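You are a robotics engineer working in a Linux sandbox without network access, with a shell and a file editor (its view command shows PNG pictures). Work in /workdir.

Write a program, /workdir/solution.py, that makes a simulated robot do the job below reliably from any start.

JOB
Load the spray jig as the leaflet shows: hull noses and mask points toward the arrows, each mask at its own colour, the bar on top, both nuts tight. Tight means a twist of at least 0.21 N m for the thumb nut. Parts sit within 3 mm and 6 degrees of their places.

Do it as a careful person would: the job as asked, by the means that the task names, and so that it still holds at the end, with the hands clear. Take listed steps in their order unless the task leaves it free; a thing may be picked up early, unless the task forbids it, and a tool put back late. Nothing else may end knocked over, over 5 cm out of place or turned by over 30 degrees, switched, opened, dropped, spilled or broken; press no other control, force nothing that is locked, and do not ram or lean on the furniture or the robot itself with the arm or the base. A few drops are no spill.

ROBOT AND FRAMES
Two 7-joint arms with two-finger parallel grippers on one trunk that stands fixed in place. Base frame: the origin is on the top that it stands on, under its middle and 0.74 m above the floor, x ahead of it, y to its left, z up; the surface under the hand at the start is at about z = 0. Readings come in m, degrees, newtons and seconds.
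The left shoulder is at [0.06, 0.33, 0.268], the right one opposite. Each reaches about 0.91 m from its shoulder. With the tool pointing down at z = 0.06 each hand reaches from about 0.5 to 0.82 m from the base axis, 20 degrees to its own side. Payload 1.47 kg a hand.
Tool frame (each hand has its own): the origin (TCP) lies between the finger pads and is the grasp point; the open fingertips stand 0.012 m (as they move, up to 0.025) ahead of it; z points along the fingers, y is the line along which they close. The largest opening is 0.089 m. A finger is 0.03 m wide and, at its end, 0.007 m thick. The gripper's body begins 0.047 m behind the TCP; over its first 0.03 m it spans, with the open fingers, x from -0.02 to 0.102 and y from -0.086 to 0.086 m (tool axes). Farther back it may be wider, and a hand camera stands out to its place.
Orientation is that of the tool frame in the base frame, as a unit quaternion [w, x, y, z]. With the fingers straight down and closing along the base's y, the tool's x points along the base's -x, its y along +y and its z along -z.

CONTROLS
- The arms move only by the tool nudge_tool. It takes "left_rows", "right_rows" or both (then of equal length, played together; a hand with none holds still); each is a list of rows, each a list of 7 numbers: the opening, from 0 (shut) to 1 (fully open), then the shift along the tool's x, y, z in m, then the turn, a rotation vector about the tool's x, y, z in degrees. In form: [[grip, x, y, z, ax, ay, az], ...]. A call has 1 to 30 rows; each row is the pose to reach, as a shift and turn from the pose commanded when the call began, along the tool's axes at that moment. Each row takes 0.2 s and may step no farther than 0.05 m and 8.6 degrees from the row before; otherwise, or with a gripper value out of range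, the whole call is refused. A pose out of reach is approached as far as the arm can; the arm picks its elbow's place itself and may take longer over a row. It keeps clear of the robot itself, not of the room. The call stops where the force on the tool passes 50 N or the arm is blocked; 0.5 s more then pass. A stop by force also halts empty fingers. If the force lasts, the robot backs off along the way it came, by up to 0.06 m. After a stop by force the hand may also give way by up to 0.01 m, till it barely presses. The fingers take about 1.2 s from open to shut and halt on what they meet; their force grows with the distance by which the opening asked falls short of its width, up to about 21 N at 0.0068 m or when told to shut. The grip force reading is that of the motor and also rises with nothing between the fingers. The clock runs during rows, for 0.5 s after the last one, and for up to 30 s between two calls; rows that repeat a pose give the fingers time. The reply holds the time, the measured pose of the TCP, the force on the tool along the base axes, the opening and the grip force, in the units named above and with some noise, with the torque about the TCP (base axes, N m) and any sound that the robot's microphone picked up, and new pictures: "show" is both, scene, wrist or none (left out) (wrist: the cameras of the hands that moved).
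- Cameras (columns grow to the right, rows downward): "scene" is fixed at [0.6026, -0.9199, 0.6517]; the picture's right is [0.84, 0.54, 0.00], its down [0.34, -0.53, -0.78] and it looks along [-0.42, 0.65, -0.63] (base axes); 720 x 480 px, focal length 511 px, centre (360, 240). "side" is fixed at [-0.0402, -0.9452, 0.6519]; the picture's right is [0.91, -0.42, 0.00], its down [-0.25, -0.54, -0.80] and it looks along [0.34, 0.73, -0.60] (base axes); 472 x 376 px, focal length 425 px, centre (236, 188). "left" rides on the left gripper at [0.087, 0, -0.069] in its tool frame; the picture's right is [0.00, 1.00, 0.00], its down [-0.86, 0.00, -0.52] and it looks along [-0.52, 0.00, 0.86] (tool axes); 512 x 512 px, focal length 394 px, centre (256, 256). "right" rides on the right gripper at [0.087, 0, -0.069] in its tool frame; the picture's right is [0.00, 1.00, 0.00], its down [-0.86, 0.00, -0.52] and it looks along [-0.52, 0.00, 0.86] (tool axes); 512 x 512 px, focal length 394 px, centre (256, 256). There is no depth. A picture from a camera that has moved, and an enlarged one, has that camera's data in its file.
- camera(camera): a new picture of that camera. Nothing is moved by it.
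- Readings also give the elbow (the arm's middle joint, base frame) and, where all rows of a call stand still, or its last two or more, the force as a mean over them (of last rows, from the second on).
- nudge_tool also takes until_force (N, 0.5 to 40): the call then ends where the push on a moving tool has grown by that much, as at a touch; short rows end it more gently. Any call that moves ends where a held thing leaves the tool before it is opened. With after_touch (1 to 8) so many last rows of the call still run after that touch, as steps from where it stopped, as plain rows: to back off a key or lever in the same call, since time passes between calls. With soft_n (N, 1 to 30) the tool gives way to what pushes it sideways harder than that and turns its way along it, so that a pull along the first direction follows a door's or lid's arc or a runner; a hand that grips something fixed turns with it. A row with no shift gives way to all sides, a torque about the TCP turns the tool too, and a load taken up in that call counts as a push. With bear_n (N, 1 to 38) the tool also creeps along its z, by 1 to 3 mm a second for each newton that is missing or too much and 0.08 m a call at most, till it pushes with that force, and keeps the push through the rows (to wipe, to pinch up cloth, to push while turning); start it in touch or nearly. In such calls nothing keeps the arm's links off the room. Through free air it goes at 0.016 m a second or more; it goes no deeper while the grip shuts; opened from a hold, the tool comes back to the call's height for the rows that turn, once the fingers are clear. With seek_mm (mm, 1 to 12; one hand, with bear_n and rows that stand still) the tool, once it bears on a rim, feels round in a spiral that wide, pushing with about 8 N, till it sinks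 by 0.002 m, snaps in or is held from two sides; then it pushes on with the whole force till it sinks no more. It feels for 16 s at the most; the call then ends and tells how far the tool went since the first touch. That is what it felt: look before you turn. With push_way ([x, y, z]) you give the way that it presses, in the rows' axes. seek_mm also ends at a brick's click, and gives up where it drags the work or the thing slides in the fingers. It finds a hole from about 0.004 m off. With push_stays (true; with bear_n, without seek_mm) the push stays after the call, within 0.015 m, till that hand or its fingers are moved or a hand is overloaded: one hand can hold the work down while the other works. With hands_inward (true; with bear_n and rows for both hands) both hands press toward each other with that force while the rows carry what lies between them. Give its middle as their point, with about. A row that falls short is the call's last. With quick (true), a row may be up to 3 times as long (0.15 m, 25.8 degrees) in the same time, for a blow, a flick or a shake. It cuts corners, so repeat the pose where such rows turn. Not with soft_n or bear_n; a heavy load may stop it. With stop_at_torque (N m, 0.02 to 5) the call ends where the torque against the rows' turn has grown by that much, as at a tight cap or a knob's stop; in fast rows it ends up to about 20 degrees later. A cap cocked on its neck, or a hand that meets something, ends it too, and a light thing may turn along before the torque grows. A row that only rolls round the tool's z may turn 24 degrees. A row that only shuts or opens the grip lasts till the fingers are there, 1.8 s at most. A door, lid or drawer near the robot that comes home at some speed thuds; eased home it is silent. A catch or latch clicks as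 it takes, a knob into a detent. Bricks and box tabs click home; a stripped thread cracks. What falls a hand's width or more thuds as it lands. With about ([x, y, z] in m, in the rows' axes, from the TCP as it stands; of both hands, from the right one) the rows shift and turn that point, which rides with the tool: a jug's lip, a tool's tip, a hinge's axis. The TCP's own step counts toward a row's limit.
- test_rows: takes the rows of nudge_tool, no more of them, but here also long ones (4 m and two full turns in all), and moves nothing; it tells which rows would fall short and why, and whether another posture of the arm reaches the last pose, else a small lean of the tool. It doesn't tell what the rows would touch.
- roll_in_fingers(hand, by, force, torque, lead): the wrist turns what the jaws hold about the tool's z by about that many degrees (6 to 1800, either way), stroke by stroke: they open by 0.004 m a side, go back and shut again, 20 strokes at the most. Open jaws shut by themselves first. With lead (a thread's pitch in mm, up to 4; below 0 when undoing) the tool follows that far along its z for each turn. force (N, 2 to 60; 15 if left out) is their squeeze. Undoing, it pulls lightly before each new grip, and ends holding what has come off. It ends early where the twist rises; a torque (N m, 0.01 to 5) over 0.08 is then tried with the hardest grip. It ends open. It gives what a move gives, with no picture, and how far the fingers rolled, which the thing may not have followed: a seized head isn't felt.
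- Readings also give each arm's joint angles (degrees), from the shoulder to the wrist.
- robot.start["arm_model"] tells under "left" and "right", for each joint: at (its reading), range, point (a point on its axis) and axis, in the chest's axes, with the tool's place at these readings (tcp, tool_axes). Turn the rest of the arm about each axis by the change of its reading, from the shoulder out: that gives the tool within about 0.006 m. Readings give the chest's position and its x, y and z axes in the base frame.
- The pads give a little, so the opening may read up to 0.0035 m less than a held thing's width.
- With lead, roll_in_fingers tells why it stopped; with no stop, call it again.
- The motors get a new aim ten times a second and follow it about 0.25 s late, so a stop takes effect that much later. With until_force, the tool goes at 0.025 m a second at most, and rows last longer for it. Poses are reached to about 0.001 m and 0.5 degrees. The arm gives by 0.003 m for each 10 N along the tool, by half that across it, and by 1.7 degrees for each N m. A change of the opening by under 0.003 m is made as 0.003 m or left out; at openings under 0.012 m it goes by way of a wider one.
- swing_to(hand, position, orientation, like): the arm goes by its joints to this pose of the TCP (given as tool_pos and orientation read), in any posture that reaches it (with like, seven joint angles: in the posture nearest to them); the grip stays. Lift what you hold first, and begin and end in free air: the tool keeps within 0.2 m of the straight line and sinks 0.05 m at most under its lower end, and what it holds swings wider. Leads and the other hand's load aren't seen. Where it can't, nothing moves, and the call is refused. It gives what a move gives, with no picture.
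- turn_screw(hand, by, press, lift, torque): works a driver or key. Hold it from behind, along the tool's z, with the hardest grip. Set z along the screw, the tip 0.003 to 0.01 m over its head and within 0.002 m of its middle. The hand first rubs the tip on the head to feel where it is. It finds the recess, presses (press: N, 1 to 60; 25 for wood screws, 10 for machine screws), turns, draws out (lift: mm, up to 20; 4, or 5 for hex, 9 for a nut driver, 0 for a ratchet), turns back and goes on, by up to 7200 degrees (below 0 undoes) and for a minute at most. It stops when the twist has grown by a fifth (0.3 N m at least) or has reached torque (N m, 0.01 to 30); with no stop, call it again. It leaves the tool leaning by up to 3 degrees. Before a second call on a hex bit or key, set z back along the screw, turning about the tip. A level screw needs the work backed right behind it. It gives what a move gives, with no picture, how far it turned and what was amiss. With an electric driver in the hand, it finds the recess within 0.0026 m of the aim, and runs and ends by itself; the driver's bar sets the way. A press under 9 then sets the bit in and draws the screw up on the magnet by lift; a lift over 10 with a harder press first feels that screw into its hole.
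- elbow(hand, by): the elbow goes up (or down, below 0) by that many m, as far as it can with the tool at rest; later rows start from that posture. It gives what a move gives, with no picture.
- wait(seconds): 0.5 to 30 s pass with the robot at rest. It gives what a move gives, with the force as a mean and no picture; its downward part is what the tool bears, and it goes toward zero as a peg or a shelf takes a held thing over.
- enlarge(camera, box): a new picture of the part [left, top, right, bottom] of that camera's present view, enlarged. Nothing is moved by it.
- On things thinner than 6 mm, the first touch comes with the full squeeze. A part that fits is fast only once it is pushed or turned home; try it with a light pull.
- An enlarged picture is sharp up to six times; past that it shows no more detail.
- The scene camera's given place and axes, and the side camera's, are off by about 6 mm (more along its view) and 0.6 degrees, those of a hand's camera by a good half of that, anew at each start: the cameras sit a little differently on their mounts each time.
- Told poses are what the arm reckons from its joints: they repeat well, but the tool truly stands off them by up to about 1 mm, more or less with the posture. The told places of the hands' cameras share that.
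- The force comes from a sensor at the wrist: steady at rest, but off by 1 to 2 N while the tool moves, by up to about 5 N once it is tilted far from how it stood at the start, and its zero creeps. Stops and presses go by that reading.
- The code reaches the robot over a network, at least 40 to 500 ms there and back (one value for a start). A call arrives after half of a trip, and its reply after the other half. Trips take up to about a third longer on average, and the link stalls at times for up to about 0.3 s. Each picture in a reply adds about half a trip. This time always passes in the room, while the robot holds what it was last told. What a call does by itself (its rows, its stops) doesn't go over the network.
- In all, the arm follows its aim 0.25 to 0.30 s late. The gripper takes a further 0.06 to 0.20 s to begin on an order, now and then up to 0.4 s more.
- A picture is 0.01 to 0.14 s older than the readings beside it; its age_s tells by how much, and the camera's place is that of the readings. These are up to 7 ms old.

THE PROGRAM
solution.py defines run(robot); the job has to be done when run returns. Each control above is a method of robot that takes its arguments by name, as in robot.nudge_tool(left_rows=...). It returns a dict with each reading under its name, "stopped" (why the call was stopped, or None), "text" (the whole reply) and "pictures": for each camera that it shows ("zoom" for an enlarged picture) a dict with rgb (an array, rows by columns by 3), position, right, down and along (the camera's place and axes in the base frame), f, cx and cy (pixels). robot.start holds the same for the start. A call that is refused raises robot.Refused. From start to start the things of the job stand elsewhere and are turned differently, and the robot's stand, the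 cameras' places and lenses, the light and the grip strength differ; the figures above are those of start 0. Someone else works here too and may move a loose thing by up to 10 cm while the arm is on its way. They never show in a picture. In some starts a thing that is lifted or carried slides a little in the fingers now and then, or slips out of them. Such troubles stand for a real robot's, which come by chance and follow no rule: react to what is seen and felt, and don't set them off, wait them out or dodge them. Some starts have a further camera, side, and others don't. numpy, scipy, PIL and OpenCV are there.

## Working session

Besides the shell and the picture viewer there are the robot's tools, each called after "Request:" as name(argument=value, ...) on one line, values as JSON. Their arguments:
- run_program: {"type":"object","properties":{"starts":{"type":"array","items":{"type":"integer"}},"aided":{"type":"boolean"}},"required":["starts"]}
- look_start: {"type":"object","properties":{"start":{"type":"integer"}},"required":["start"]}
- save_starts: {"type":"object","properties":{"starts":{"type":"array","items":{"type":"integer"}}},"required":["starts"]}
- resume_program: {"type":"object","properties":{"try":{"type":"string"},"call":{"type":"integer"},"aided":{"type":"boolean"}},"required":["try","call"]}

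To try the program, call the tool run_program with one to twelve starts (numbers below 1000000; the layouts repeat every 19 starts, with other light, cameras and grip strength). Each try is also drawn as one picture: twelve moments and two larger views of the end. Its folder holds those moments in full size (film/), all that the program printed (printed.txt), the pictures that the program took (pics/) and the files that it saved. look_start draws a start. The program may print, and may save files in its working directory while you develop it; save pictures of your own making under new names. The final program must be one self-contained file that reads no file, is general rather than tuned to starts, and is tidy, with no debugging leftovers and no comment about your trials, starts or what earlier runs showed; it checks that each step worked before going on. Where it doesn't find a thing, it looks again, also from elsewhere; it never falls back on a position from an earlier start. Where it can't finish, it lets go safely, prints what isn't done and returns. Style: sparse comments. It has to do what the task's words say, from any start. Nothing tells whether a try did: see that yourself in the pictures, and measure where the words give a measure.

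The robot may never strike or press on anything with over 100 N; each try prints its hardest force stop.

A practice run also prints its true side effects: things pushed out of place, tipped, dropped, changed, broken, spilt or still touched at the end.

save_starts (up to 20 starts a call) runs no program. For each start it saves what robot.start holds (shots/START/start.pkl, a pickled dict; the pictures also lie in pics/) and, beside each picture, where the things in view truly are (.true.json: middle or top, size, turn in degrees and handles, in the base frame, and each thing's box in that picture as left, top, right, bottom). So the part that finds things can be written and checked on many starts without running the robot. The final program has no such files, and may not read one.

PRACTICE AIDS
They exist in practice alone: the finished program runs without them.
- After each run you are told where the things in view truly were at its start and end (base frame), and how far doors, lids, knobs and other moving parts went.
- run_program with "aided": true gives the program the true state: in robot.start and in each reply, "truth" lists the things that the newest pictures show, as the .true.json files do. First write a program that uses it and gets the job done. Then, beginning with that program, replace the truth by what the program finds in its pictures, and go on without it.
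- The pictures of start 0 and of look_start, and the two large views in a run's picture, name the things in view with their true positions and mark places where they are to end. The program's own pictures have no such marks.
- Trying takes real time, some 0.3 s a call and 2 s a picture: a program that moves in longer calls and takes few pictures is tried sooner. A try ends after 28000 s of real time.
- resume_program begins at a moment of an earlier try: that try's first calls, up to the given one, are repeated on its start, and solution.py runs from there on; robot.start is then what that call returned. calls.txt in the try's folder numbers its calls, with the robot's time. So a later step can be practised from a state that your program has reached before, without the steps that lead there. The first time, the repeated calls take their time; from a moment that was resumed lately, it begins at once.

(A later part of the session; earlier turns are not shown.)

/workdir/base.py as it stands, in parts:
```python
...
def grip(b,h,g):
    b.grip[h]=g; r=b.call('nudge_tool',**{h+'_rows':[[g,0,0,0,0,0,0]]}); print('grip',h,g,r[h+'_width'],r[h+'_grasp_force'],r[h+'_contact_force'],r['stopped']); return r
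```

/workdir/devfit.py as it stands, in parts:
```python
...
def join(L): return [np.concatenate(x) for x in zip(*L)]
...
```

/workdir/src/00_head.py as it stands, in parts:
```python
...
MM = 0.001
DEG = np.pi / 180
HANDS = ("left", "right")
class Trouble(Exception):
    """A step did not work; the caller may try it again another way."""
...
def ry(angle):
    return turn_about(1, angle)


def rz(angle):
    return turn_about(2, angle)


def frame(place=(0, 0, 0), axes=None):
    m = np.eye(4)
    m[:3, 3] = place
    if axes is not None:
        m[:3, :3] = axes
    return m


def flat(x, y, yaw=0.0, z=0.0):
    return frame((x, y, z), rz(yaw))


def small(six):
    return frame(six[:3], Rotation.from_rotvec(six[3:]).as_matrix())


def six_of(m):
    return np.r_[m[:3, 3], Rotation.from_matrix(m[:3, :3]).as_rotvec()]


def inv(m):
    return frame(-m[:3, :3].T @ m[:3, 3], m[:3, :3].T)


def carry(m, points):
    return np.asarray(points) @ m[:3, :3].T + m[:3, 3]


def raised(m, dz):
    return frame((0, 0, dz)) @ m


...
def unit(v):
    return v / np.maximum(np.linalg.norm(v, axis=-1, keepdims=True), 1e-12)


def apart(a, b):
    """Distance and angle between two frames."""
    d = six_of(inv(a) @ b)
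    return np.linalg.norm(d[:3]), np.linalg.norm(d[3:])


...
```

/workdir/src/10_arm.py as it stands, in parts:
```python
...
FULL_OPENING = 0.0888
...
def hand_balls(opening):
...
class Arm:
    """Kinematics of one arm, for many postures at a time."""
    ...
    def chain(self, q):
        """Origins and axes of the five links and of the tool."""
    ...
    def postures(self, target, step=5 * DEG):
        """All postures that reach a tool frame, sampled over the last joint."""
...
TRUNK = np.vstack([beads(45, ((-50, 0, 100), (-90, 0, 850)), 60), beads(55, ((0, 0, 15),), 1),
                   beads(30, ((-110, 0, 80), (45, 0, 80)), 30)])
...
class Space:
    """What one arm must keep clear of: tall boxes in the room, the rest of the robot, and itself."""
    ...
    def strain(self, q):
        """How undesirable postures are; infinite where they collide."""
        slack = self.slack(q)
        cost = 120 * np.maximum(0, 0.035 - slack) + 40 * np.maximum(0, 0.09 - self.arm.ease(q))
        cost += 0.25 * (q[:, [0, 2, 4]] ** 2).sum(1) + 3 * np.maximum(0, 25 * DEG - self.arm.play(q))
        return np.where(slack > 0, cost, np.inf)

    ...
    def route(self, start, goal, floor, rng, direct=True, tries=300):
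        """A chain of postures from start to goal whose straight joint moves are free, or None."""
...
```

```bash
cd /workdir && cat > src/30_rig.py <<'E'

# ---------------------------------------------------------------- moving the robot

PARK = np.radians([0, -25, 0, 75, 0, 100, 0])
CLEAR = 0.098


def between(a, b, step, turn=8 * DEG):
    """Frames along the straight way from a to b, without a."""
    d = six_of(inv(a) @ b)
    n = int(max(1, np.ceil(np.linalg.norm(d[:3]) / step), np.ceil(np.linalg.norm(d[3:]) / turn)))
    return [a @ small(d * i / n) for i in range(1, n + 1)]


class Rig:
    """The robot, with moves that are planned clear of the room."""

    def __init__(self, robot, room):
        self.robot, self.room, self.state = robot, room, robot.start
        self.arms = {hand: Arm(robot.start, hand) for hand in HANDS}
        self.aim = {hand: self.tool(hand) for hand in HANDS}
        self.grip = dict.fromkeys(HANDS, 1.0)
        self.rng = np.random.default_rng(0)

    def call(self, name, **args):
        try:
            reply = getattr(self.robot, name)(**args)
        except self.robot.Refused as refusal:
            raise Trouble(f"{name} was refused: {refusal}") from None
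        if "left_tool_pos" in reply:
            self.state = reply
        return reply

    def tool(self, hand):
        w, x, y, z = self.state[f"{hand}_orientation"]
        return frame(self.state[f"{hand}_tool_pos"], Rotation.from_quat([x, y, z, w]).as_matrix())

    def joints(self, hand):
        return np.radians(self.state[f"{hand}_joint angles"])

    def width(self, hand):
        return self.state[f"{hand}_width"]

    def force(self, hand):
        return np.array(self.state.get(f"{hand}_mean force", self.state[f"{hand}_contact_force"]))

    def space(self, hand, shape=None, other_parked=False):
        other = other_hand(hand)
        arm = self.arms[other]
        balls = arm.balls(PARK if other_parked else self.joints(other), hand_balls(FULL_OPENING))
        others = np.vstack([TRUNK, arm.column, np.concatenate(balls, 1)[0]])
        shape = hand_balls(self.width(hand)) if shape is None else shape
        return Space(self.arms[hand], self.room.tall(), others, shape)

    def play(self, hand, frames, **guard):
        """Goes through frames in one call; tells why it was stopped, if it was."""
        steps = [six_of(inv(self.aim[hand]) @ f) for f in frames]
        rows = [[self.grip[hand], *map(float, d[:3]), *map(float, d[3:] / DEG)] for d in steps]
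        stopped = self.call("nudge_tool", **{f"{hand}_rows": rows}, **guard)["stopped"]
        # The commanded pose isn't told, so it is tracked and drawn toward the measured one.
        miss = six_of(inv(frames[-1]) @ self.tool(hand))
        share = 1.0 if stopped or "soft_n" in guard or np.linalg.norm(miss[:3]) > 3 * MM else 0.4
        self.aim[hand] = frames[-1] @ small(share * miss)
        return stopped

    def glide(self, hand, *targets, step=0.03, hold=1):
        """Moves through free air along straight lines."""
        frames = [self.aim[hand]]
        for target in targets:
            frames += between(frames[-1], target, step)
        frames = frames[1:] + [targets[-1]] * hold
        for part in np.array_split(np.array(frames), int(np.ceil(len(frames) / 20))):
            stopped = self.play(hand, part)
            distance, angle = apart(self.tool(hand), part[-1])
            if stopped or distance > 8 * MM or angle > 4 * DEG:
                raise Trouble(stopped or f"the {hand} hand fell short")

    def settle(self, hand, target, distance=0.6 * MM, angle=0.4 * DEG):
        for _ in range(5):
            self.glide(hand, target)
            if np.all(np.less(apart(self.tool(hand), target), (distance, angle))):
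                return

    def feel(self, hand, target, force, step=0.005, **guard):
        """Creeps toward target till the tool meets something; tells how far short it stopped."""
        frames = between(self.aim[hand], target, max(step, apart(self.aim[hand], target)[0] / 28))
        self.play(hand, frames, until_force=force, **guard)
        return self.tool(hand)[2, 3] - target[2, 3]

    def jaws(self, hand, opening):
        self.grip[hand] = float(np.clip(opening / FULL_OPENING, 0, 1))
        if abs(self.width(hand) - opening) > MM:
            self.call("nudge_tool", **{f"{hand}_rows": [[self.grip[hand], 0, 0, 0, 0, 0, 0]]})
        return self.width(hand)

    def swing(self, hand, q):
        target = self.arms[hand].tool(q)
        x, y, z, w = map(float, Rotation.from_matrix(target[:3, :3]).as_quat())
        reply = self.call("swing_to", hand=hand, position=target[:3, 3].tolist(), orientation=[w, x, y, z],
                          like=np.degrees(q).tolist())
        self.aim[hand] = self.tool(hand)
        if reply["stopped"]:
            raise Trouble(reply["stopped"])

    def rise(self, hand):
        """Draws the hand straight up till it is above everything low."""
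        balls = hand_balls(self.width(hand))
        lack = CLEAR + 0.006 - (carry(self.tool(hand), balls[:, :3])[:, 2] - balls[:, 3]).min()
        if lack > 0.004:
            self.glide(hand, raised(self.tool(hand), lack), hold=0)

    def travel(self, hand, goal):
        """Takes the empty hand to a posture."""
        self.rise(hand)
        reason = f"no free way for the {hand} arm"
        for attempt in range(4):
            if np.abs(goal - self.joints(hand)).max() < 3 * DEG:
                return
            path = self.space(hand).route(self.joints(hand), goal, CLEAR - 0.01, self.rng, attempt == 0)
            if path is None:
                continue
            try:
                for a, b in zip(path, path[1:]):
                    for q in self.stages(hand, a, b):
                        self.swing(hand, q)
                        if np.abs(q - self.joints(hand)).max() > 25 * DEG:
                            raise Trouble(f"the {hand} arm took another posture")
                return
            except Trouble as trouble:
                reason = str(trouble)
        raise Trouble(reason)

    def stages(self, hand, a, b):
        """Splits a straight joint move into swings that keep the tool near a straight line."""
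        way = self.arms[hand].chain(np.linspace(a, b, 9))[0][-1]
        bulge = np.linalg.norm(way - np.linspace(way[0], way[-1], 9), axis=1).max()
        if np.abs(b - a).max() < 100 * DEG and bulge < 0.12 and way[:, 2].min() > way[[0, -1], 2].min() - 0.03:
            return [b]
        return self.stages(hand, a, (a + b) / 2) + self.stages(hand, (a + b) / 2, b)

    def park(self, hand):
        if apart(self.tool(hand), self.arms[hand].tool(PARK))[0] > 0.01:
            self.travel(hand, PARK)

    def effort(self, hand, q):
        return 0.3 * np.abs(q - self.joints(hand)) @ (1, 1, 1, 1, 1, 1, 0.3)

    def reach(self, hand, targets):
        """Takes the empty hand to whichever of the tool frames is easiest."""
        q = np.vstack([self.arms[hand].postures(target, 15 * DEG) for target in targets])
        cost = self.space(hand).strain(q) + self.effort(hand, q)
        if not np.isfinite(cost).any():
            raise Trouble(f"the {hand} hand can't get there")
        self.travel(hand, q[cost.argmin()])

E
cat >> src/00_head.py <<'E'

def other_hand(hand):
    return HANDS[hand == "left"]

E
cat > dev.py <<'E'
import pickle
np.set_printoptions(precision=4,suppress=True,linewidth=200)
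def note(r):
    return ' | '.join(l for l in r['text'].split('\n') if not any(l.startswith(p) for p in('t:','left_','right_','chest','head','left joints','right joints')))
def report(g,h,T,w):
    r=g.state;e=six_of(inv(T)@g.tool(h))
    print(w,h,r['t'],g.tool(h)[:3,3].round(4),'err',(e[:3]/MM).round(1),(e[3:]/DEG).round(2),'F',g.force(h),'M',r[h+'_moment'],'w',r[h+'_width'],r[h+'_grasp_force'],note(r)[:300])
def snap(g,h,name,box=None):
    r=g.call('camera',camera=h) if box is None else g.call('enlarge',camera=h,box=box)
    pic=r['pictures'][h if box is None else 'zoom']
    cv2.imwrite(name+'.png',pic['rgb'][...,::-1]); pickle.dump((pic,{k:v for k,v in g.state.items() if k!='pictures'},r.get('truth')),open(name+'.pkl','wb'))
    return r.get('truth')
class TrueRoom:
    def __init__(s,truth):
        T={t['name']:t for t in truth}; jar=T['green paint jar']['centre']; L=T['spray jig leaflet']
        s.boxes=[(flat(0,jar[1]+0.93+1),np.array([3,1,3.])),(flat(jar[0]+0.09+1,0),np.array([1,3,3.])),
          (flat(*L['centre'][:2],(L['yaw']+90)*DEG,0.133)@frame(axes=ry(36*DEG)),np.array([0.01,0.215,0.17]))]
    def tall(s): return s.boxes
MOUNT=frame((0.0868,0,-0.0689),Rotation.from_matrix(np.array([[0,1,0],[-0.856,0,-0.517],[-0.517,0,0.856]]).T).as_matrix())
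def views(c,at,rolls=range(0,360,30)):
    a=unit(np.array(at,float)-c); x=unit(np.cross((0.01,0,1),a)); B=np.array([x,np.cross(a,x),a]).T
    return [frame(c,B@rz(r*DEG))@inv(MOUNT) for r in rolls]
E
cat > main.py <<'E'
class Room0:
    def tall(s): return [(flat(0,1.485),np.array([3,1,3.])),(flat(1.64,0),np.array([1,3,3.])),(flat(1.42,0),np.array([1,3,.27]))]
def run(robot):
    g=Rig(robot,Room0())
    for h in sorted(HANDS,key=lambda h:-abs(g.tool(h)[1,3])):
        print(h,np.degrees(g.joints(h))); g.park(h); print(np.degrees(g.joints(h)),g.state['t'])
    for h in HANDS:
        snap(g,h,h+'0'); g.jaws(h,0); snap(g,h,h+'1')
E
cat src/00_head.py src/10_arm.py src/30_rig.py dev.py main.py > solution.py
```

```text
(no output)
```

Request:
run_program(starts=[0,1,2,3,4,5,6,7,8,9,10,11], aided=true)

```text
start 0: the program ran to its end; ended at 16 s after 10 calls; force stops 0; side effects: none; picture: runs/010_start0/film.png
truly, at the start (base frame, m): spray jig middle [0.312, -0.12, 0.041], turned -90.0 degrees; plain sand casting middle [0.11, 0.092, 0.011], turned 95.0 degrees; green spray mask middle [0.187, -0.541, 0.015], turned -60.0 degrees; plain sand casting middle [0.364, 0.204, 0.011], turned -166.0 degrees; brown spray mask middle [0.252, -0.363, 0.015], turned -63.0 degrees; plain sand casting middle [0.17, 0.232, 0.011], turned -178.0 degrees; white spray mask middle [0.409, -0.533, 0.015], turned 1.0 degrees; clamp bar middle [0.448, -0.053, 0.006], turned -83.0 degrees; thumb nut middle [0.542, 0.167, 0.008], turned -79.0 degrees; thumb nut middle [0.389, -0.419, 0.008], turned 30.0 degrees; spray jig leaflet middle [0.607, -0.121, 0.133], turned -86.0 degrees; white paint jar middle [0.656, -0.59, 0.036], turned -74.0 degrees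; green paint jar middle [0.656, -0.44, 0.036], turned -102.0 degrees; brown paint jar middle [0.668, -0.515, 0.036], turned -88.0 degrees
truly, at the end (base frame, m): spray jig middle [0.312, -0.12, 0.041], turned -90.0 degrees; plain sand casting middle [0.11, 0.092, 0.011], turned 95.0 degrees; green spray mask middle [0.187, -0.541, 0.015], turned -60.0 degrees; plain sand casting middle [0.364, 0.204, 0.011], turned -166.0 degrees; brown spray mask middle [0.252, -0.363, 0.015], turned -63.0 degrees; plain sand casting middle [0.17, 0.232, 0.011], turned -178.0 degrees; white spray mask middle [0.409, -0.533, 0.015], turned 1.0 degrees; clamp bar middle [0.448, -0.053, 0.006], turned -83.0 degrees; thumb nut middle [0.542, 0.167, 0.008], turned -79.0 degrees; thumb nut middle [0.389, -0.419, 0.008], turned 30.0 degrees
right [-57.7 -26.1  20.8 125.8   9.2  79.  139.4]
[ -1.2 -24.7   0.6  74.7   0.5 100.3  -0.3] 4.7
left [  48.3    8.4    3.3   86.5   -0.5   85.1 -128.4]
[  0.6 -25.2  -0.4  75.4  -0.2  99.8   0.1] 9.4

start 1: the program ran to its end; ended at 15 s after 11 calls; force stops 0; side effects: none; picture: runs/010_start1/film.png
truly, at the start (base frame, m): spray jig middle [0.312, 0.08, 0.041], turned -90.0 degrees; plain sand casting middle [0.514, 0.414, 0.011], turned 90.0 degrees; green spray mask middle [0.242, -0.318, 0.015], turned -30.0 degrees; plain sand casting middle [0.241, 0.362, 0.011], turned -49.0 degrees; brown spray mask middle [0.257, -0.179, 0.015], turned 2.0 degrees; plain sand casting middle [0.423, 0.557, 0.011], turned 86.0 degrees; white spray mask middle [0.352, -0.253, 0.015], turned 12.0 degrees; clamp bar middle [0.446, 0.08, 0.006], turned -92.0 degrees; thumb nut middle [0.379, 0.348, 0.008], turned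 -71.0 degrees; thumb nut middle [0.373, -0.143, 0.008], turned 57.0 degrees; spray jig leaflet middle [0.615, 0.08, 0.133], turned -90.0 degrees; green paint jar middle [0.656, -0.24, 0.036], turned -102.0 degrees; brown paint jar middle [0.668, -0.315, 0.036], turned -88.0 degrees; white paint jar middle [0.656, -0.39, 0.036], turned -74.0 degrees
truly, at the end (base frame, m): spray jig middle [0.312, 0.08, 0.041], turned -90.0 degrees; plain sand casting middle [0.514, 0.414, 0.011], turned 90.0 degrees; green spray mask middle [0.242, -0.318, 0.015], turned -30.0 degrees; plain sand casting middle [0.241, 0.362, 0.011], turned -49.0 degrees; brown spray mask middle [0.257, -0.179, 0.015], turned 2.0 degrees; plain sand casting middle [0.423, 0.557, 0.011], turned 86.0 degrees; white spray mask middle [0.352, -0.253, 0.015], turned 12.0 degrees; clamp bar middle [0.446, 0.08, 0.006], turned -92.0 degrees; thumb nut middle [0.379, 0.348, 0.008], turned -71.0 degrees; thumb nut middle [0.373, -0.143, 0.008], turned 57.0 degrees
right [  77.5  -36.8  -45.6  125.2  -25.6   83.2 -138.4]
[  0.4 -25.3  -0.3  75.4  -0.1  99.7   0.1] 4.5
left [  39.6  -15.   -14.2  120.    -3.8   74.6 -153.1]
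[ -0.1 -25.    0.1  75.   -0.1 100.    0. ] 10.2

start 2: the program ran to its end; ended at 15 s after 10 calls; force stops 0; side effects: none; picture: runs/010_start2/film.png
truly, at the start (base frame, m): spray jig middle [0.215, 0.16, 0.041], turned -86.0 degrees; plain sand casting middle [0.38, 0.245, 0.011], turned -175.0 degrees; green spray mask middle [0.204, -0.342, 0.015], turned 115.0 degrees; plain sand casting middle [0.377, 0.547, 0.011], turned 98.0 degrees; brown spray mask middle [0.289, -0.081, 0.015], turned -90.0 degrees; plain sand casting middle [0.249, 0.577, 0.011], turned -123.0 degrees; white spray mask middle [0.338, -0.202, 0.015], turned 86.0 degrees; clamp bar middle [0.441, 0.18, 0.006], turned -90.0 degrees; thumb nut middle [0.436, 0.392, 0.008], turned -85.0 degrees; thumb nut middle [0.504, -0.125, 0.008], turned 126.0 degrees; spray jig leaflet middle [0.588, 0.191, 0.133], turned -93.0 degrees; green paint jar middle [0.656, -0.14, 0.036], turned -102.0 degrees; brown paint jar middle [0.668, -0.215, 0.036], turned -88.0 degrees; white paint jar middle [0.656, -0.29, 0.036], turned -74.0 degrees
truly, at the end (base frame, m): spray jig middle [0.215, 0.16, 0.041], turned -86.0 degrees; plain sand casting middle [0.38, 0.245, 0.011], turned -175.0 degrees; green spray mask middle [0.204, -0.342, 0.015], turned 115.0 degrees; plain sand casting middle [0.377, 0.547, 0.011], turned 98.0 degrees; brown spray mask middle [0.289, -0.081, 0.015], turned -90.0 degrees; plain sand casting middle [0.249, 0.577, 0.011], turned -123.0 degrees; white spray mask middle [0.338, -0.202, 0.015], turned 86.0 degrees; clamp bar middle [0.441, 0.18, 0.006], turned -90.0 degrees; thumb nut middle [0.436, 0.392, 0.008], turned -85.0 degrees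; thumb nut middle [0.504, -0.125, 0.008], turned 126.0 degrees
left [  80.5  -42.9  -48.7  130.2  -31.1   82.4 -134.8]
[ -0.1 -25.2   0.1  75.3   0.   99.7  -0.1] 4.5
right [  47.6  -17.4  -10.2  119.5   -3.1   77.7 -141.6]
[  2.1 -25.   -0.9  75.   -1.2 100.    0.9] 9.2

start 3: the program ran to its end; ended at 14 s after 10 calls; force stops 0; side effects: none; picture: runs/010_start3/film.png
truly, at the start (base frame, m): spray jig middle [0.262, 0.13, 0.041], turned -90.0 degrees; plain sand casting middle [0.261, 0.406, 0.011], turned -145.0 degrees; green spray mask middle [0.406, -0.323, 0.015], turned 51.0 degrees; plain sand casting middle [0.112, 0.479, 0.011], turned 28.0 degrees; brown spray mask middle [0.196, -0.111, 0.015], turned -82.0 degrees; plain sand casting middle [0.396, 0.508, 0.011], turned -14.0 degrees; white spray mask middle [0.307, -0.2, 0.015], turned 91.0 degrees; clamp bar middle [0.391, 0.13, 0.006], turned -90.0 degrees; thumb nut middle [0.385, 0.417, 0.008], turned 173.0 degrees; thumb nut middle [0.413, -0.083, 0.008], turned -18.0 degrees; spray jig leaflet middle [0.524, 0.189, 0.133], turned -88.0 degrees; green paint jar middle [0.606, -0.19, 0.036], turned -102.0 degrees; brown paint jar middle [0.618, -0.265, 0.036], turned -88.0 degrees; white paint jar middle [0.606, -0.34, 0.036], turned -74.0 degrees
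truly, at the end (base frame, m): spray jig middle [0.262, 0.13, 0.041], turned -90.0 degrees; plain sand casting middle [0.261, 0.406, 0.011], turned -145.0 degrees; green spray mask middle [0.406, -0.323, 0.015], turned 51.0 degrees; plain sand casting middle [0.112, 0.479, 0.011], turned 28.0 degrees; brown spray mask middle [0.196, -0.111, 0.015], turned -82.0 degrees; plain sand casting middle [0.396, 0.508, 0.011], turned -14.0 degrees; white spray mask middle [0.307, -0.2, 0.015], turned 91.0 degrees; clamp bar middle [0.391, 0.13, 0.006], turned -90.0 degrees; thumb nut middle [0.385, 0.417, 0.008], turned 173.0 degrees; thumb nut middle [0.413, -0.083, 0.008], turned -18.0 degrees
left [  38.8  -18.1  -15.3  123.5   -4.9   74.  -154.3]
[ -0.1 -24.9   0.1  74.9  -0.1 100.   -0.1] 4.7
right [  59.6  -21.6  -21.9  125.5   -8.1   74.9 -138.7]
[  0.4 -25.1  -0.2  75.1  -0.2  99.9   0.3] 9.2

start 4: the program ran to its end; ended at 14 s after 10 calls; force stops 0; side effects: none; picture: runs/010_start4/film.png
truly, at the start (base frame, m): spray jig middle [0.312, 0.18, 0.041], turned -90.0 degrees; plain sand casting middle [0.302, 0.429, 0.011], turned -79.0 degrees; green spray mask middle [0.176, -0.251, 0.015], turned 41.0 degrees; plain sand casting middle [0.306, 0.515, 0.011], turned -103.0 degrees; brown spray mask middle [0.192, -0.056, 0.015], turned -82.0 degrees; plain sand casting middle [0.261, 0.667, 0.011], turned 10.0 degrees; white spray mask middle [0.331, -0.154, 0.015], turned 92.0 degrees; clamp bar middle [0.44, 0.129, 0.006], turned -92.0 degrees; thumb nut middle [0.447, 0.397, 0.008], turned -105.0 degrees; thumb nut middle [0.29, -0.051, 0.008], turned -164.0 degrees; spray jig leaflet middle [0.594, 0.166, 0.133], turned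 -88.0 degrees; green paint jar middle [0.656, -0.14, 0.036], turned -102.0 degrees; brown paint jar middle [0.668, -0.215, 0.036], turned -88.0 degrees
truly, at the end (base frame, m): spray jig middle [0.312, 0.18, 0.041], turned -90.0 degrees; plain sand casting middle [0.302, 0.429, 0.011], turned -79.0 degrees; green spray mask middle [0.176, -0.251, 0.015], turned 41.0 degrees; plain sand casting middle [0.306, 0.515, 0.011], turned -103.0 degrees; brown spray mask middle [0.192, -0.056, 0.015], turned -82.0 degrees; plain sand casting middle [0.261, 0.667, 0.011], turned 10.0 degrees; white spray mask middle [0.331, -0.154, 0.015], turned 92.0 degrees; clamp bar middle [0.44, 0.129, 0.006], turned -92.0 degrees; thumb nut middle [0.447, 0.397, 0.008], turned -105.0 degrees; thumb nut middle [0.29, -0.051, 0.008], turned -164.0 degrees
left [  54.9  -24.3  -41.8  129.1  -16.9   70.3 -158.3]
[  0.3 -24.9  -0.2  74.8  -0.1 100.1   0.3] 4.8
right [  40.6  -12.7   -2.2  110.1   -0.5   82.6 -141.4]
[  0.2 -24.9   0.   74.8  -0.2 100.1   0.1] 9.1

start 5: the program ran to its end; ended at 15 s after 10 calls; force stops 0; side effects: none; picture: runs/010_start5/film.png
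truly, at the start (base frame, m): spray jig middle [0.312, -0.12, 0.041], turned -90.0 degrees; plain sand casting middle [0.116, 0.043, 0.011], turned -76.0 degrees; green spray mask middle [0.145, -0.546, 0.015], turned -64.0 degrees; plain sand casting middle [0.278, 0.237, 0.011], turned -61.0 degrees; brown spray mask middle [0.294, -0.357, 0.015], turned -86.0 degrees; plain sand casting middle [0.422, 0.313, 0.011], turned 167.0 degrees; white spray mask middle [0.295, -0.482, 0.015], turned 128.0 degrees; clamp bar middle [0.452, -0.16, 0.006], turned -91.0 degrees; thumb nut middle [0.489, 0.134, 0.008], turned -150.0 degrees; thumb nut middle [0.45, -0.395, 0.008], turned -24.0 degrees; spray jig leaflet middle [0.6, -0.145, 0.133], turned -95.0 degrees; green paint jar middle [0.656, -0.44, 0.036], turned -102.0 degrees; brown paint jar middle [0.668, -0.515, 0.036], turned -88.0 degrees; white paint jar middle [0.656, -0.59, 0.036], turned -74.0 degrees
truly, at the end (base frame, m): spray jig middle [0.312, -0.12, 0.041], turned -90.0 degrees; plain sand casting middle [0.116, 0.043, 0.011], turned -76.0 degrees; green spray mask middle [0.145, -0.546, 0.015], turned -64.0 degrees; plain sand casting middle [0.278, 0.237, 0.011], turned -61.0 degrees; brown spray mask middle [0.294, -0.357, 0.015], turned -86.0 degrees; plain sand casting middle [0.422, 0.313, 0.011], turned 167.0 degrees; white spray mask middle [0.295, -0.482, 0.015], turned 128.0 degrees; clamp bar middle [0.452, -0.16, 0.006], turned -91.0 degrees; thumb nut middle [0.489, 0.134, 0.008], turned -150.0 degrees; thumb nut middle [0.45, -0.395, 0.008], turned -24.0 degrees
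right [-63.7 -27.4  38.2 129.9  17.3  72.9 146.1]
[ -0.9 -24.9   0.3  74.8   0.6 100.1  -0.6] 4.5
left [  43.5    3.6    5.3   99.5   -0.3   76.8 -131.1]
[ -2.3 -24.8   1.2  74.7   0.9 100.3  -0.7] 9.6

start 6: the program ran to its end; ended at 13 s after 10 calls; force stops 0; side effects: none; picture: runs/010_start6/film.png
truly, at the start (base frame, m): spray jig middle [0.312, 0.18, 0.041], turned -90.0 degrees; plain sand casting middle [0.174, 0.469, 0.011], turned 87.0 degrees; green spray mask middle [0.38, -0.284, 0.015], turned 174.0 degrees; plain sand casting middle [0.402, 0.544, 0.011], turned -142.0 degrees; brown spray mask middle [0.177, -0.068, 0.015], turned -140.0 degrees; plain sand casting middle [0.574, 0.436, 0.011], turned 124.0 degrees; white spray mask middle [0.326, -0.152, 0.015], turned 116.0 degrees; clamp bar middle [0.446, 0.148, 0.006], turned -95.0 degrees; thumb nut middle [0.392, 0.437, 0.008], turned 179.0 degrees; thumb nut middle [0.362, -0.056, 0.008], turned -22.0 degrees; spray jig leaflet middle [0.616, 0.142, 0.133], turned -89.0 degrees; green paint jar middle [0.656, -0.14, 0.036], turned -102.0 degrees; brown paint jar middle [0.668, -0.215, 0.036], turned -88.0 degrees; white paint jar middle [0.656, -0.29, 0.036], turned -74.0 degrees
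truly, at the end (base frame, m): spray jig middle [0.312, 0.18, 0.041], turned -90.0 degrees; plain sand casting middle [0.174, 0.469, 0.011], turned 87.0 degrees; green spray mask middle [0.38, -0.284, 0.015], turned 174.0 degrees; plain sand casting middle [0.402, 0.544, 0.011], turned -142.0 degrees; brown spray mask middle [0.177, -0.068, 0.015], turned -140.0 degrees; plain sand casting middle [0.574, 0.436, 0.011], turned 124.0 degrees; white spray mask middle [0.326, -0.152, 0.015], turned 116.0 degrees; clamp bar middle [0.446, 0.148, 0.006], turned -95.0 degrees; thumb nut middle [0.392, 0.437, 0.008], turned 179.0 degrees; thumb nut middle [0.362, -0.056, 0.008], turned -22.0 degrees
left [  83.5  -42.2  -45.6  119.4  -28.8   92.6 -135. ]
[  0.  -25.    0.   75.    0.1 100.    0. ] 4.2
right [  44.6  -14.9   -6.7  119.5   -1.8   75.3 -141.4]
[ -0.1 -25.1   0.   75.1   0.   99.8   0.2] 8.5

start 7: the program ran to its end; ended at 14 s after 10 calls; force stops 0; side effects: none; picture: runs/010_start7/film.png
truly, at the start (base frame, m): spray jig middle [0.312, 0.18, 0.041], turned -90.0 degrees; plain sand casting middle [0.294, 0.403, 0.011], turned -100.0 degrees; green spray mask middle [0.168, -0.206, 0.015], turned -59.0 degrees; plain sand casting middle [0.234, 0.516, 0.011], turned -153.0 degrees; brown spray mask middle [0.354, -0.053, 0.015], turned -99.0 degrees; plain sand casting middle [0.28, 0.644, 0.011], turned 71.0 degrees; white spray mask middle [0.178, -0.071, 0.015], turned 122.0 degrees; clamp bar middle [0.426, 0.173, 0.006], turned -90.0 degrees; thumb nut middle [0.402, 0.438, 0.008], turned 27.0 degrees; thumb nut middle [0.502, -0.104, 0.008], turned -64.0 degrees; spray jig leaflet middle [0.581, 0.197, 0.133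], turned -95.0 degrees; green paint jar middle [0.656, -0.14, 0.036], turned -102.0 degrees
truly, at the end (base frame, m): spray jig middle [0.312, 0.18, 0.041], turned -90.0 degrees; plain sand casting middle [0.294, 0.403, 0.011], turned -100.0 degrees; green spray mask middle [0.168, -0.206, 0.015], turned -59.0 degrees; plain sand casting middle [0.234, 0.516, 0.011], turned -153.0 degrees; brown spray mask middle [0.354, -0.053, 0.015], turned -99.0 degrees; plain sand casting middle [0.28, 0.644, 0.011], turned 71.0 degrees; white spray mask middle [0.178, -0.071, 0.015], turned 122.0 degrees; clamp bar middle [0.426, 0.173, 0.006], turned -90.0 degrees; thumb nut middle [0.402, 0.438, 0.008], turned 27.0 degrees; thumb nut middle [0.502, -0.104, 0.008], turned -64.0 degrees
left [-73.4 -36.6  -1.5 143.1  -0.9  73.6 105.7]
[ -0.4 -25.    0.3  75.    0.  100.   -0.1] 3.9
right [  36.1  -10.3    3.1  106.9    0.6   83.5 -140.9]
[ -0.3 -25.1   0.2  75.2   0.1  99.9   0. ] 8.6

start 8: the program ran to its end; ended at 19 s after 12 calls; force stops 0; side effects: none; picture: runs/010_start8/film.png
truly, at the start (base frame, m): spray jig middle [0.262, 0.03, 0.041], turned -90.0 degrees; plain sand casting middle [0.427, 0.451, 0.011], turned 103.0 degrees; green spray mask middle [0.276, -0.38, 0.015], turned -82.0 degrees; plain sand casting middle [0.281, 0.28, 0.011], turned -92.0 degrees; brown spray mask middle [0.281, -0.192, 0.015], turned -78.0 degrees; plain sand casting middle [0.22, 0.528, 0.011], turned 114.0 degrees; white spray mask middle [0.266, -0.288, 0.015], turned 89.0 degrees; clamp bar middle [0.378, 0.06, 0.006], turned -88.0 degrees; thumb nut middle [0.383, 0.261, 0.008], turned -106.0 degrees; thumb nut middle [0.398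, -0.161, 0.008], turned 12.0 degrees; spray jig leaflet middle [0.565, 0.03, 0.133], turned -90.0 degrees; green paint jar middle [0.606, -0.29, 0.036], turned -102.0 degrees; brown paint jar middle [0.618, -0.365, 0.036], turned -88.0 degrees; white paint jar middle [0.606, -0.44, 0.036], turned -74.0 degrees
truly, at the end (base frame, m): spray jig middle [0.262, 0.03, 0.041], turned -90.0 degrees; plain sand casting middle [0.427, 0.451, 0.011], turned 103.0 degrees; green spray mask middle [0.276, -0.38, 0.015], turned -82.0 degrees; plain sand casting middle [0.281, 0.28, 0.011], turned -92.0 degrees; brown spray mask middle [0.281, -0.192, 0.015], turned -78.0 degrees; plain sand casting middle [0.22, 0.528, 0.011], turned 114.0 degrees; white spray mask middle [0.266, -0.288, 0.015], turned 89.0 degrees; clamp bar middle [0.378, 0.06, 0.006], turned -88.0 degrees; thumb nut middle [0.383, 0.261, 0.008], turned -106.0 degrees; thumb nut middle [0.398, -0.161, 0.008], turned 12.0 degrees
right [  74.   -52.4  -38.1  123.2  -29.8  100.6 -137.7]
[  0.5 -25.1  -0.3  75.2  -0.1 100.    0.4] 4.7
left [  39.8  -12.8   -1.4  118.3   -0.3   74.5 -141.4]
[ -0.1 -25.   -0.1  75.1   0.2 100.   -0.2] 12.7

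start 9: the program ran to its end; ended at 17 s after 10 calls; force stops 0; side effects: none; picture: runs/010_start9/film.png
truly, at the start (base frame, m): spray jig middle [0.212, -0.02, 0.041], turned -90.0 degrees; plain sand casting middle [0.06, 0.168, 0.011], turned -71.0 degrees; green spray mask middle [0.151, -0.488, 0.015], turned -169.0 degrees; plain sand casting middle [0.188, 0.278, 0.011], turned -11.0 degrees; brown spray mask middle [0.181, -0.237, 0.015], turned -87.0 degrees; plain sand casting middle [0.214, 0.472, 0.011], turned -18.0 degrees; white spray mask middle [0.22, -0.374, 0.015], turned -89.0 degrees; clamp bar middle [0.333, -0.037, 0.006], turned -92.0 degrees; thumb nut middle [0.405, 0.294, 0.008], turned 173.0 degrees; thumb nut middle [0.278, -0.306, 0.008], turned -120.0 degrees; spray jig leaflet middle [0.478, 0.02, 0.133], turned -89.0 degrees; white paint jar middle [0.556, -0.49, 0.036], turned -74.0 degrees; brown paint jar middle [0.568, -0.415, 0.036], turned -88.0 degrees; green paint jar middle [0.556, -0.34, 0.036], turned -102.0 degrees
truly, at the end (base frame, m): spray jig middle [0.212, -0.02, 0.041], turned -90.0 degrees; plain sand casting middle [0.06, 0.168, 0.011], turned -71.0 degrees; green spray mask middle [0.151, -0.488, 0.015], turned -169.0 degrees; plain sand casting middle [0.188, 0.278, 0.011], turned -11.0 degrees; brown spray mask middle [0.181, -0.237, 0.015], turned -87.0 degrees; plain sand casting middle [0.214, 0.472, 0.011], turned -18.0 degrees; white spray mask middle [0.22, -0.374, 0.015], turned -89.0 degrees; clamp bar middle [0.333, -0.037, 0.006], turned -92.0 degrees; thumb nut middle [0.405, 0.294, 0.008], turned 173.0 degrees; thumb nut middle [0.278, -0.306, 0.008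], turned -120.0 degrees
right [-71.3 -21.3  43.9 124.4  15.4  71.9 145.7]
[ -0.4 -24.9   0.2  74.8   0.  100.2  -0.2] 4.8
left [  42.6    2.1    5.1   97.8   -0.2   80.1 -132.2]
[  0.4 -25.1  -0.2  75.2   0.   99.7   0.1] 10.5

start 10: the program ran to its end; ended at 17 s after 11 calls; force stops 0; side effects: none; picture: runs/010_start10/film.png
truly, at the start (base frame, m): spray jig middle [0.312, 0.03, 0.041], turned -90.0 degrees; plain sand casting middle [0.352, 0.24, 0.011], turned 95.0 degrees; green spray mask middle [0.456, -0.343, 0.015], turned 129.0 degrees; plain sand casting middle [0.316, 0.338, 0.011], turned -139.0 degrees; brown spray mask middle [0.25, -0.197, 0.015], turned -102.0 degrees; plain sand casting middle [0.529, 0.376, 0.011], turned 111.0 degrees; white spray mask middle [0.299, -0.323, 0.015], turned 112.0 degrees; clamp bar middle [0.433, -0.033, 0.006], turned -94.0 degrees; thumb nut middle [0.466, 0.203, 0.008], turned 53.0 degrees; thumb nut middle [0.508, -0.229, 0.008], turned 105.0 degrees; spray jig leaflet middle [0.615, 0.03, 0.133], turned -90.0 degrees; white paint jar middle [0.656, -0.44, 0.036], turned -74.0 degrees; brown paint jar middle [0.668, -0.365, 0.036], turned -88.0 degrees; green paint jar middle [0.656, -0.29, 0.036], turned -102.0 degrees
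truly, at the end (base frame, m): spray jig middle [0.312, 0.03, 0.041], turned -90.0 degrees; plain sand casting middle [0.352, 0.24, 0.011], turned 95.0 degrees; green spray mask middle [0.456, -0.343, 0.015], turned 129.0 degrees; plain sand casting middle [0.316, 0.338, 0.011], turned -139.0 degrees; brown spray mask middle [0.25, -0.197, 0.015], turned -102.0 degrees; plain sand casting middle [0.529, 0.376, 0.011], turned 111.0 degrees; white spray mask middle [0.299, -0.323, 0.015], turned 112.0 degrees; clamp bar middle [0.433, -0.033, 0.006], turned -94.0 degrees; thumb nut middle [0.466, 0.203, 0.008], turned 53.0 degrees; thumb nut middle [0.508, -0.229, 0.008], turned 105.0 degrees
right [-60.1 -31.5  39.3 122.   19.4  83.7 152.7]
[ -0.6 -24.7   0.3  74.6   0.2 100.3  -0.2] 5.0
left [  46.8  -13.2   -7.7  111.2   -1.8   81.9 -140.5]
[  1.4 -24.9  -0.8  74.5  -0.5 100.4   0.4] 11.0

start 11: the program ran to its end; ended at 13 s after 10 calls; force stops 0; side effects: none; picture: runs/010_start11/film.png
truly, at the start (base frame, m): spray jig middle [0.284, 0.174, 0.041], turned -94.0 degrees; plain sand casting middle [0.46, 0.542, 0.011], turned -121.0 degrees; green spray mask middle [0.309, -0.285, 0.015], turned -132.0 degrees; plain sand casting middle [0.312, 0.435, 0.011], turned -121.0 degrees; brown spray mask middle [0.286, -0.056, 0.015], turned -80.0 degrees; plain sand casting middle [0.172, 0.441, 0.011], turned -53.0 degrees; white spray mask middle [0.352, -0.156, 0.015], turned 71.0 degrees; clamp bar middle [0.487, 0.159, 0.006], turned -90.0 degrees; thumb nut middle [0.435, 0.441, 0.008], turned -55.0 degrees; thumb nut middle [0.424, -0.031, 0.008], turned -123.0 degrees; spray jig leaflet middle [0.622, 0.187, 0.133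], turned -90.0 degrees; green paint jar middle [0.656, -0.14, 0.036], turned -102.0 degrees; brown paint jar middle [0.668, -0.215, 0.036], turned -88.0 degrees
truly, at the end (base frame, m): spray jig middle [0.284, 0.174, 0.041], turned -94.0 degrees; plain sand casting middle [0.46, 0.542, 0.011], turned -121.0 degrees; green spray mask middle [0.309, -0.285, 0.015], turned -132.0 degrees; plain sand casting middle [0.312, 0.435, 0.011], turned -121.0 degrees; brown spray mask middle [0.286, -0.056, 0.015], turned -80.0 degrees; plain sand casting middle [0.172, 0.441, 0.011], turned -53.0 degrees; white spray mask middle [0.352, -0.156, 0.015], turned 71.0 degrees; clamp bar middle [0.487, 0.159, 0.006], turned -90.0 degrees; thumb nut middle [0.435, 0.441, 0.008], turned -55.0 degrees; thumb nut middle [0.424, -0.031, 0.008], turned -123.0 degrees
left [  52.7  -31.   -18.   124.2   -9.2   85.6 -142.2]
[  0.  -25.   -0.1  75.    0.2 100.1  -0.1] 4.4
right [  60.1  -22.9  -21.7  117.9   -8.3   83.7 -138.9]
[ -0.1 -25.1   0.2  75.1  -0.2  99.9   0.3] 8.8
```

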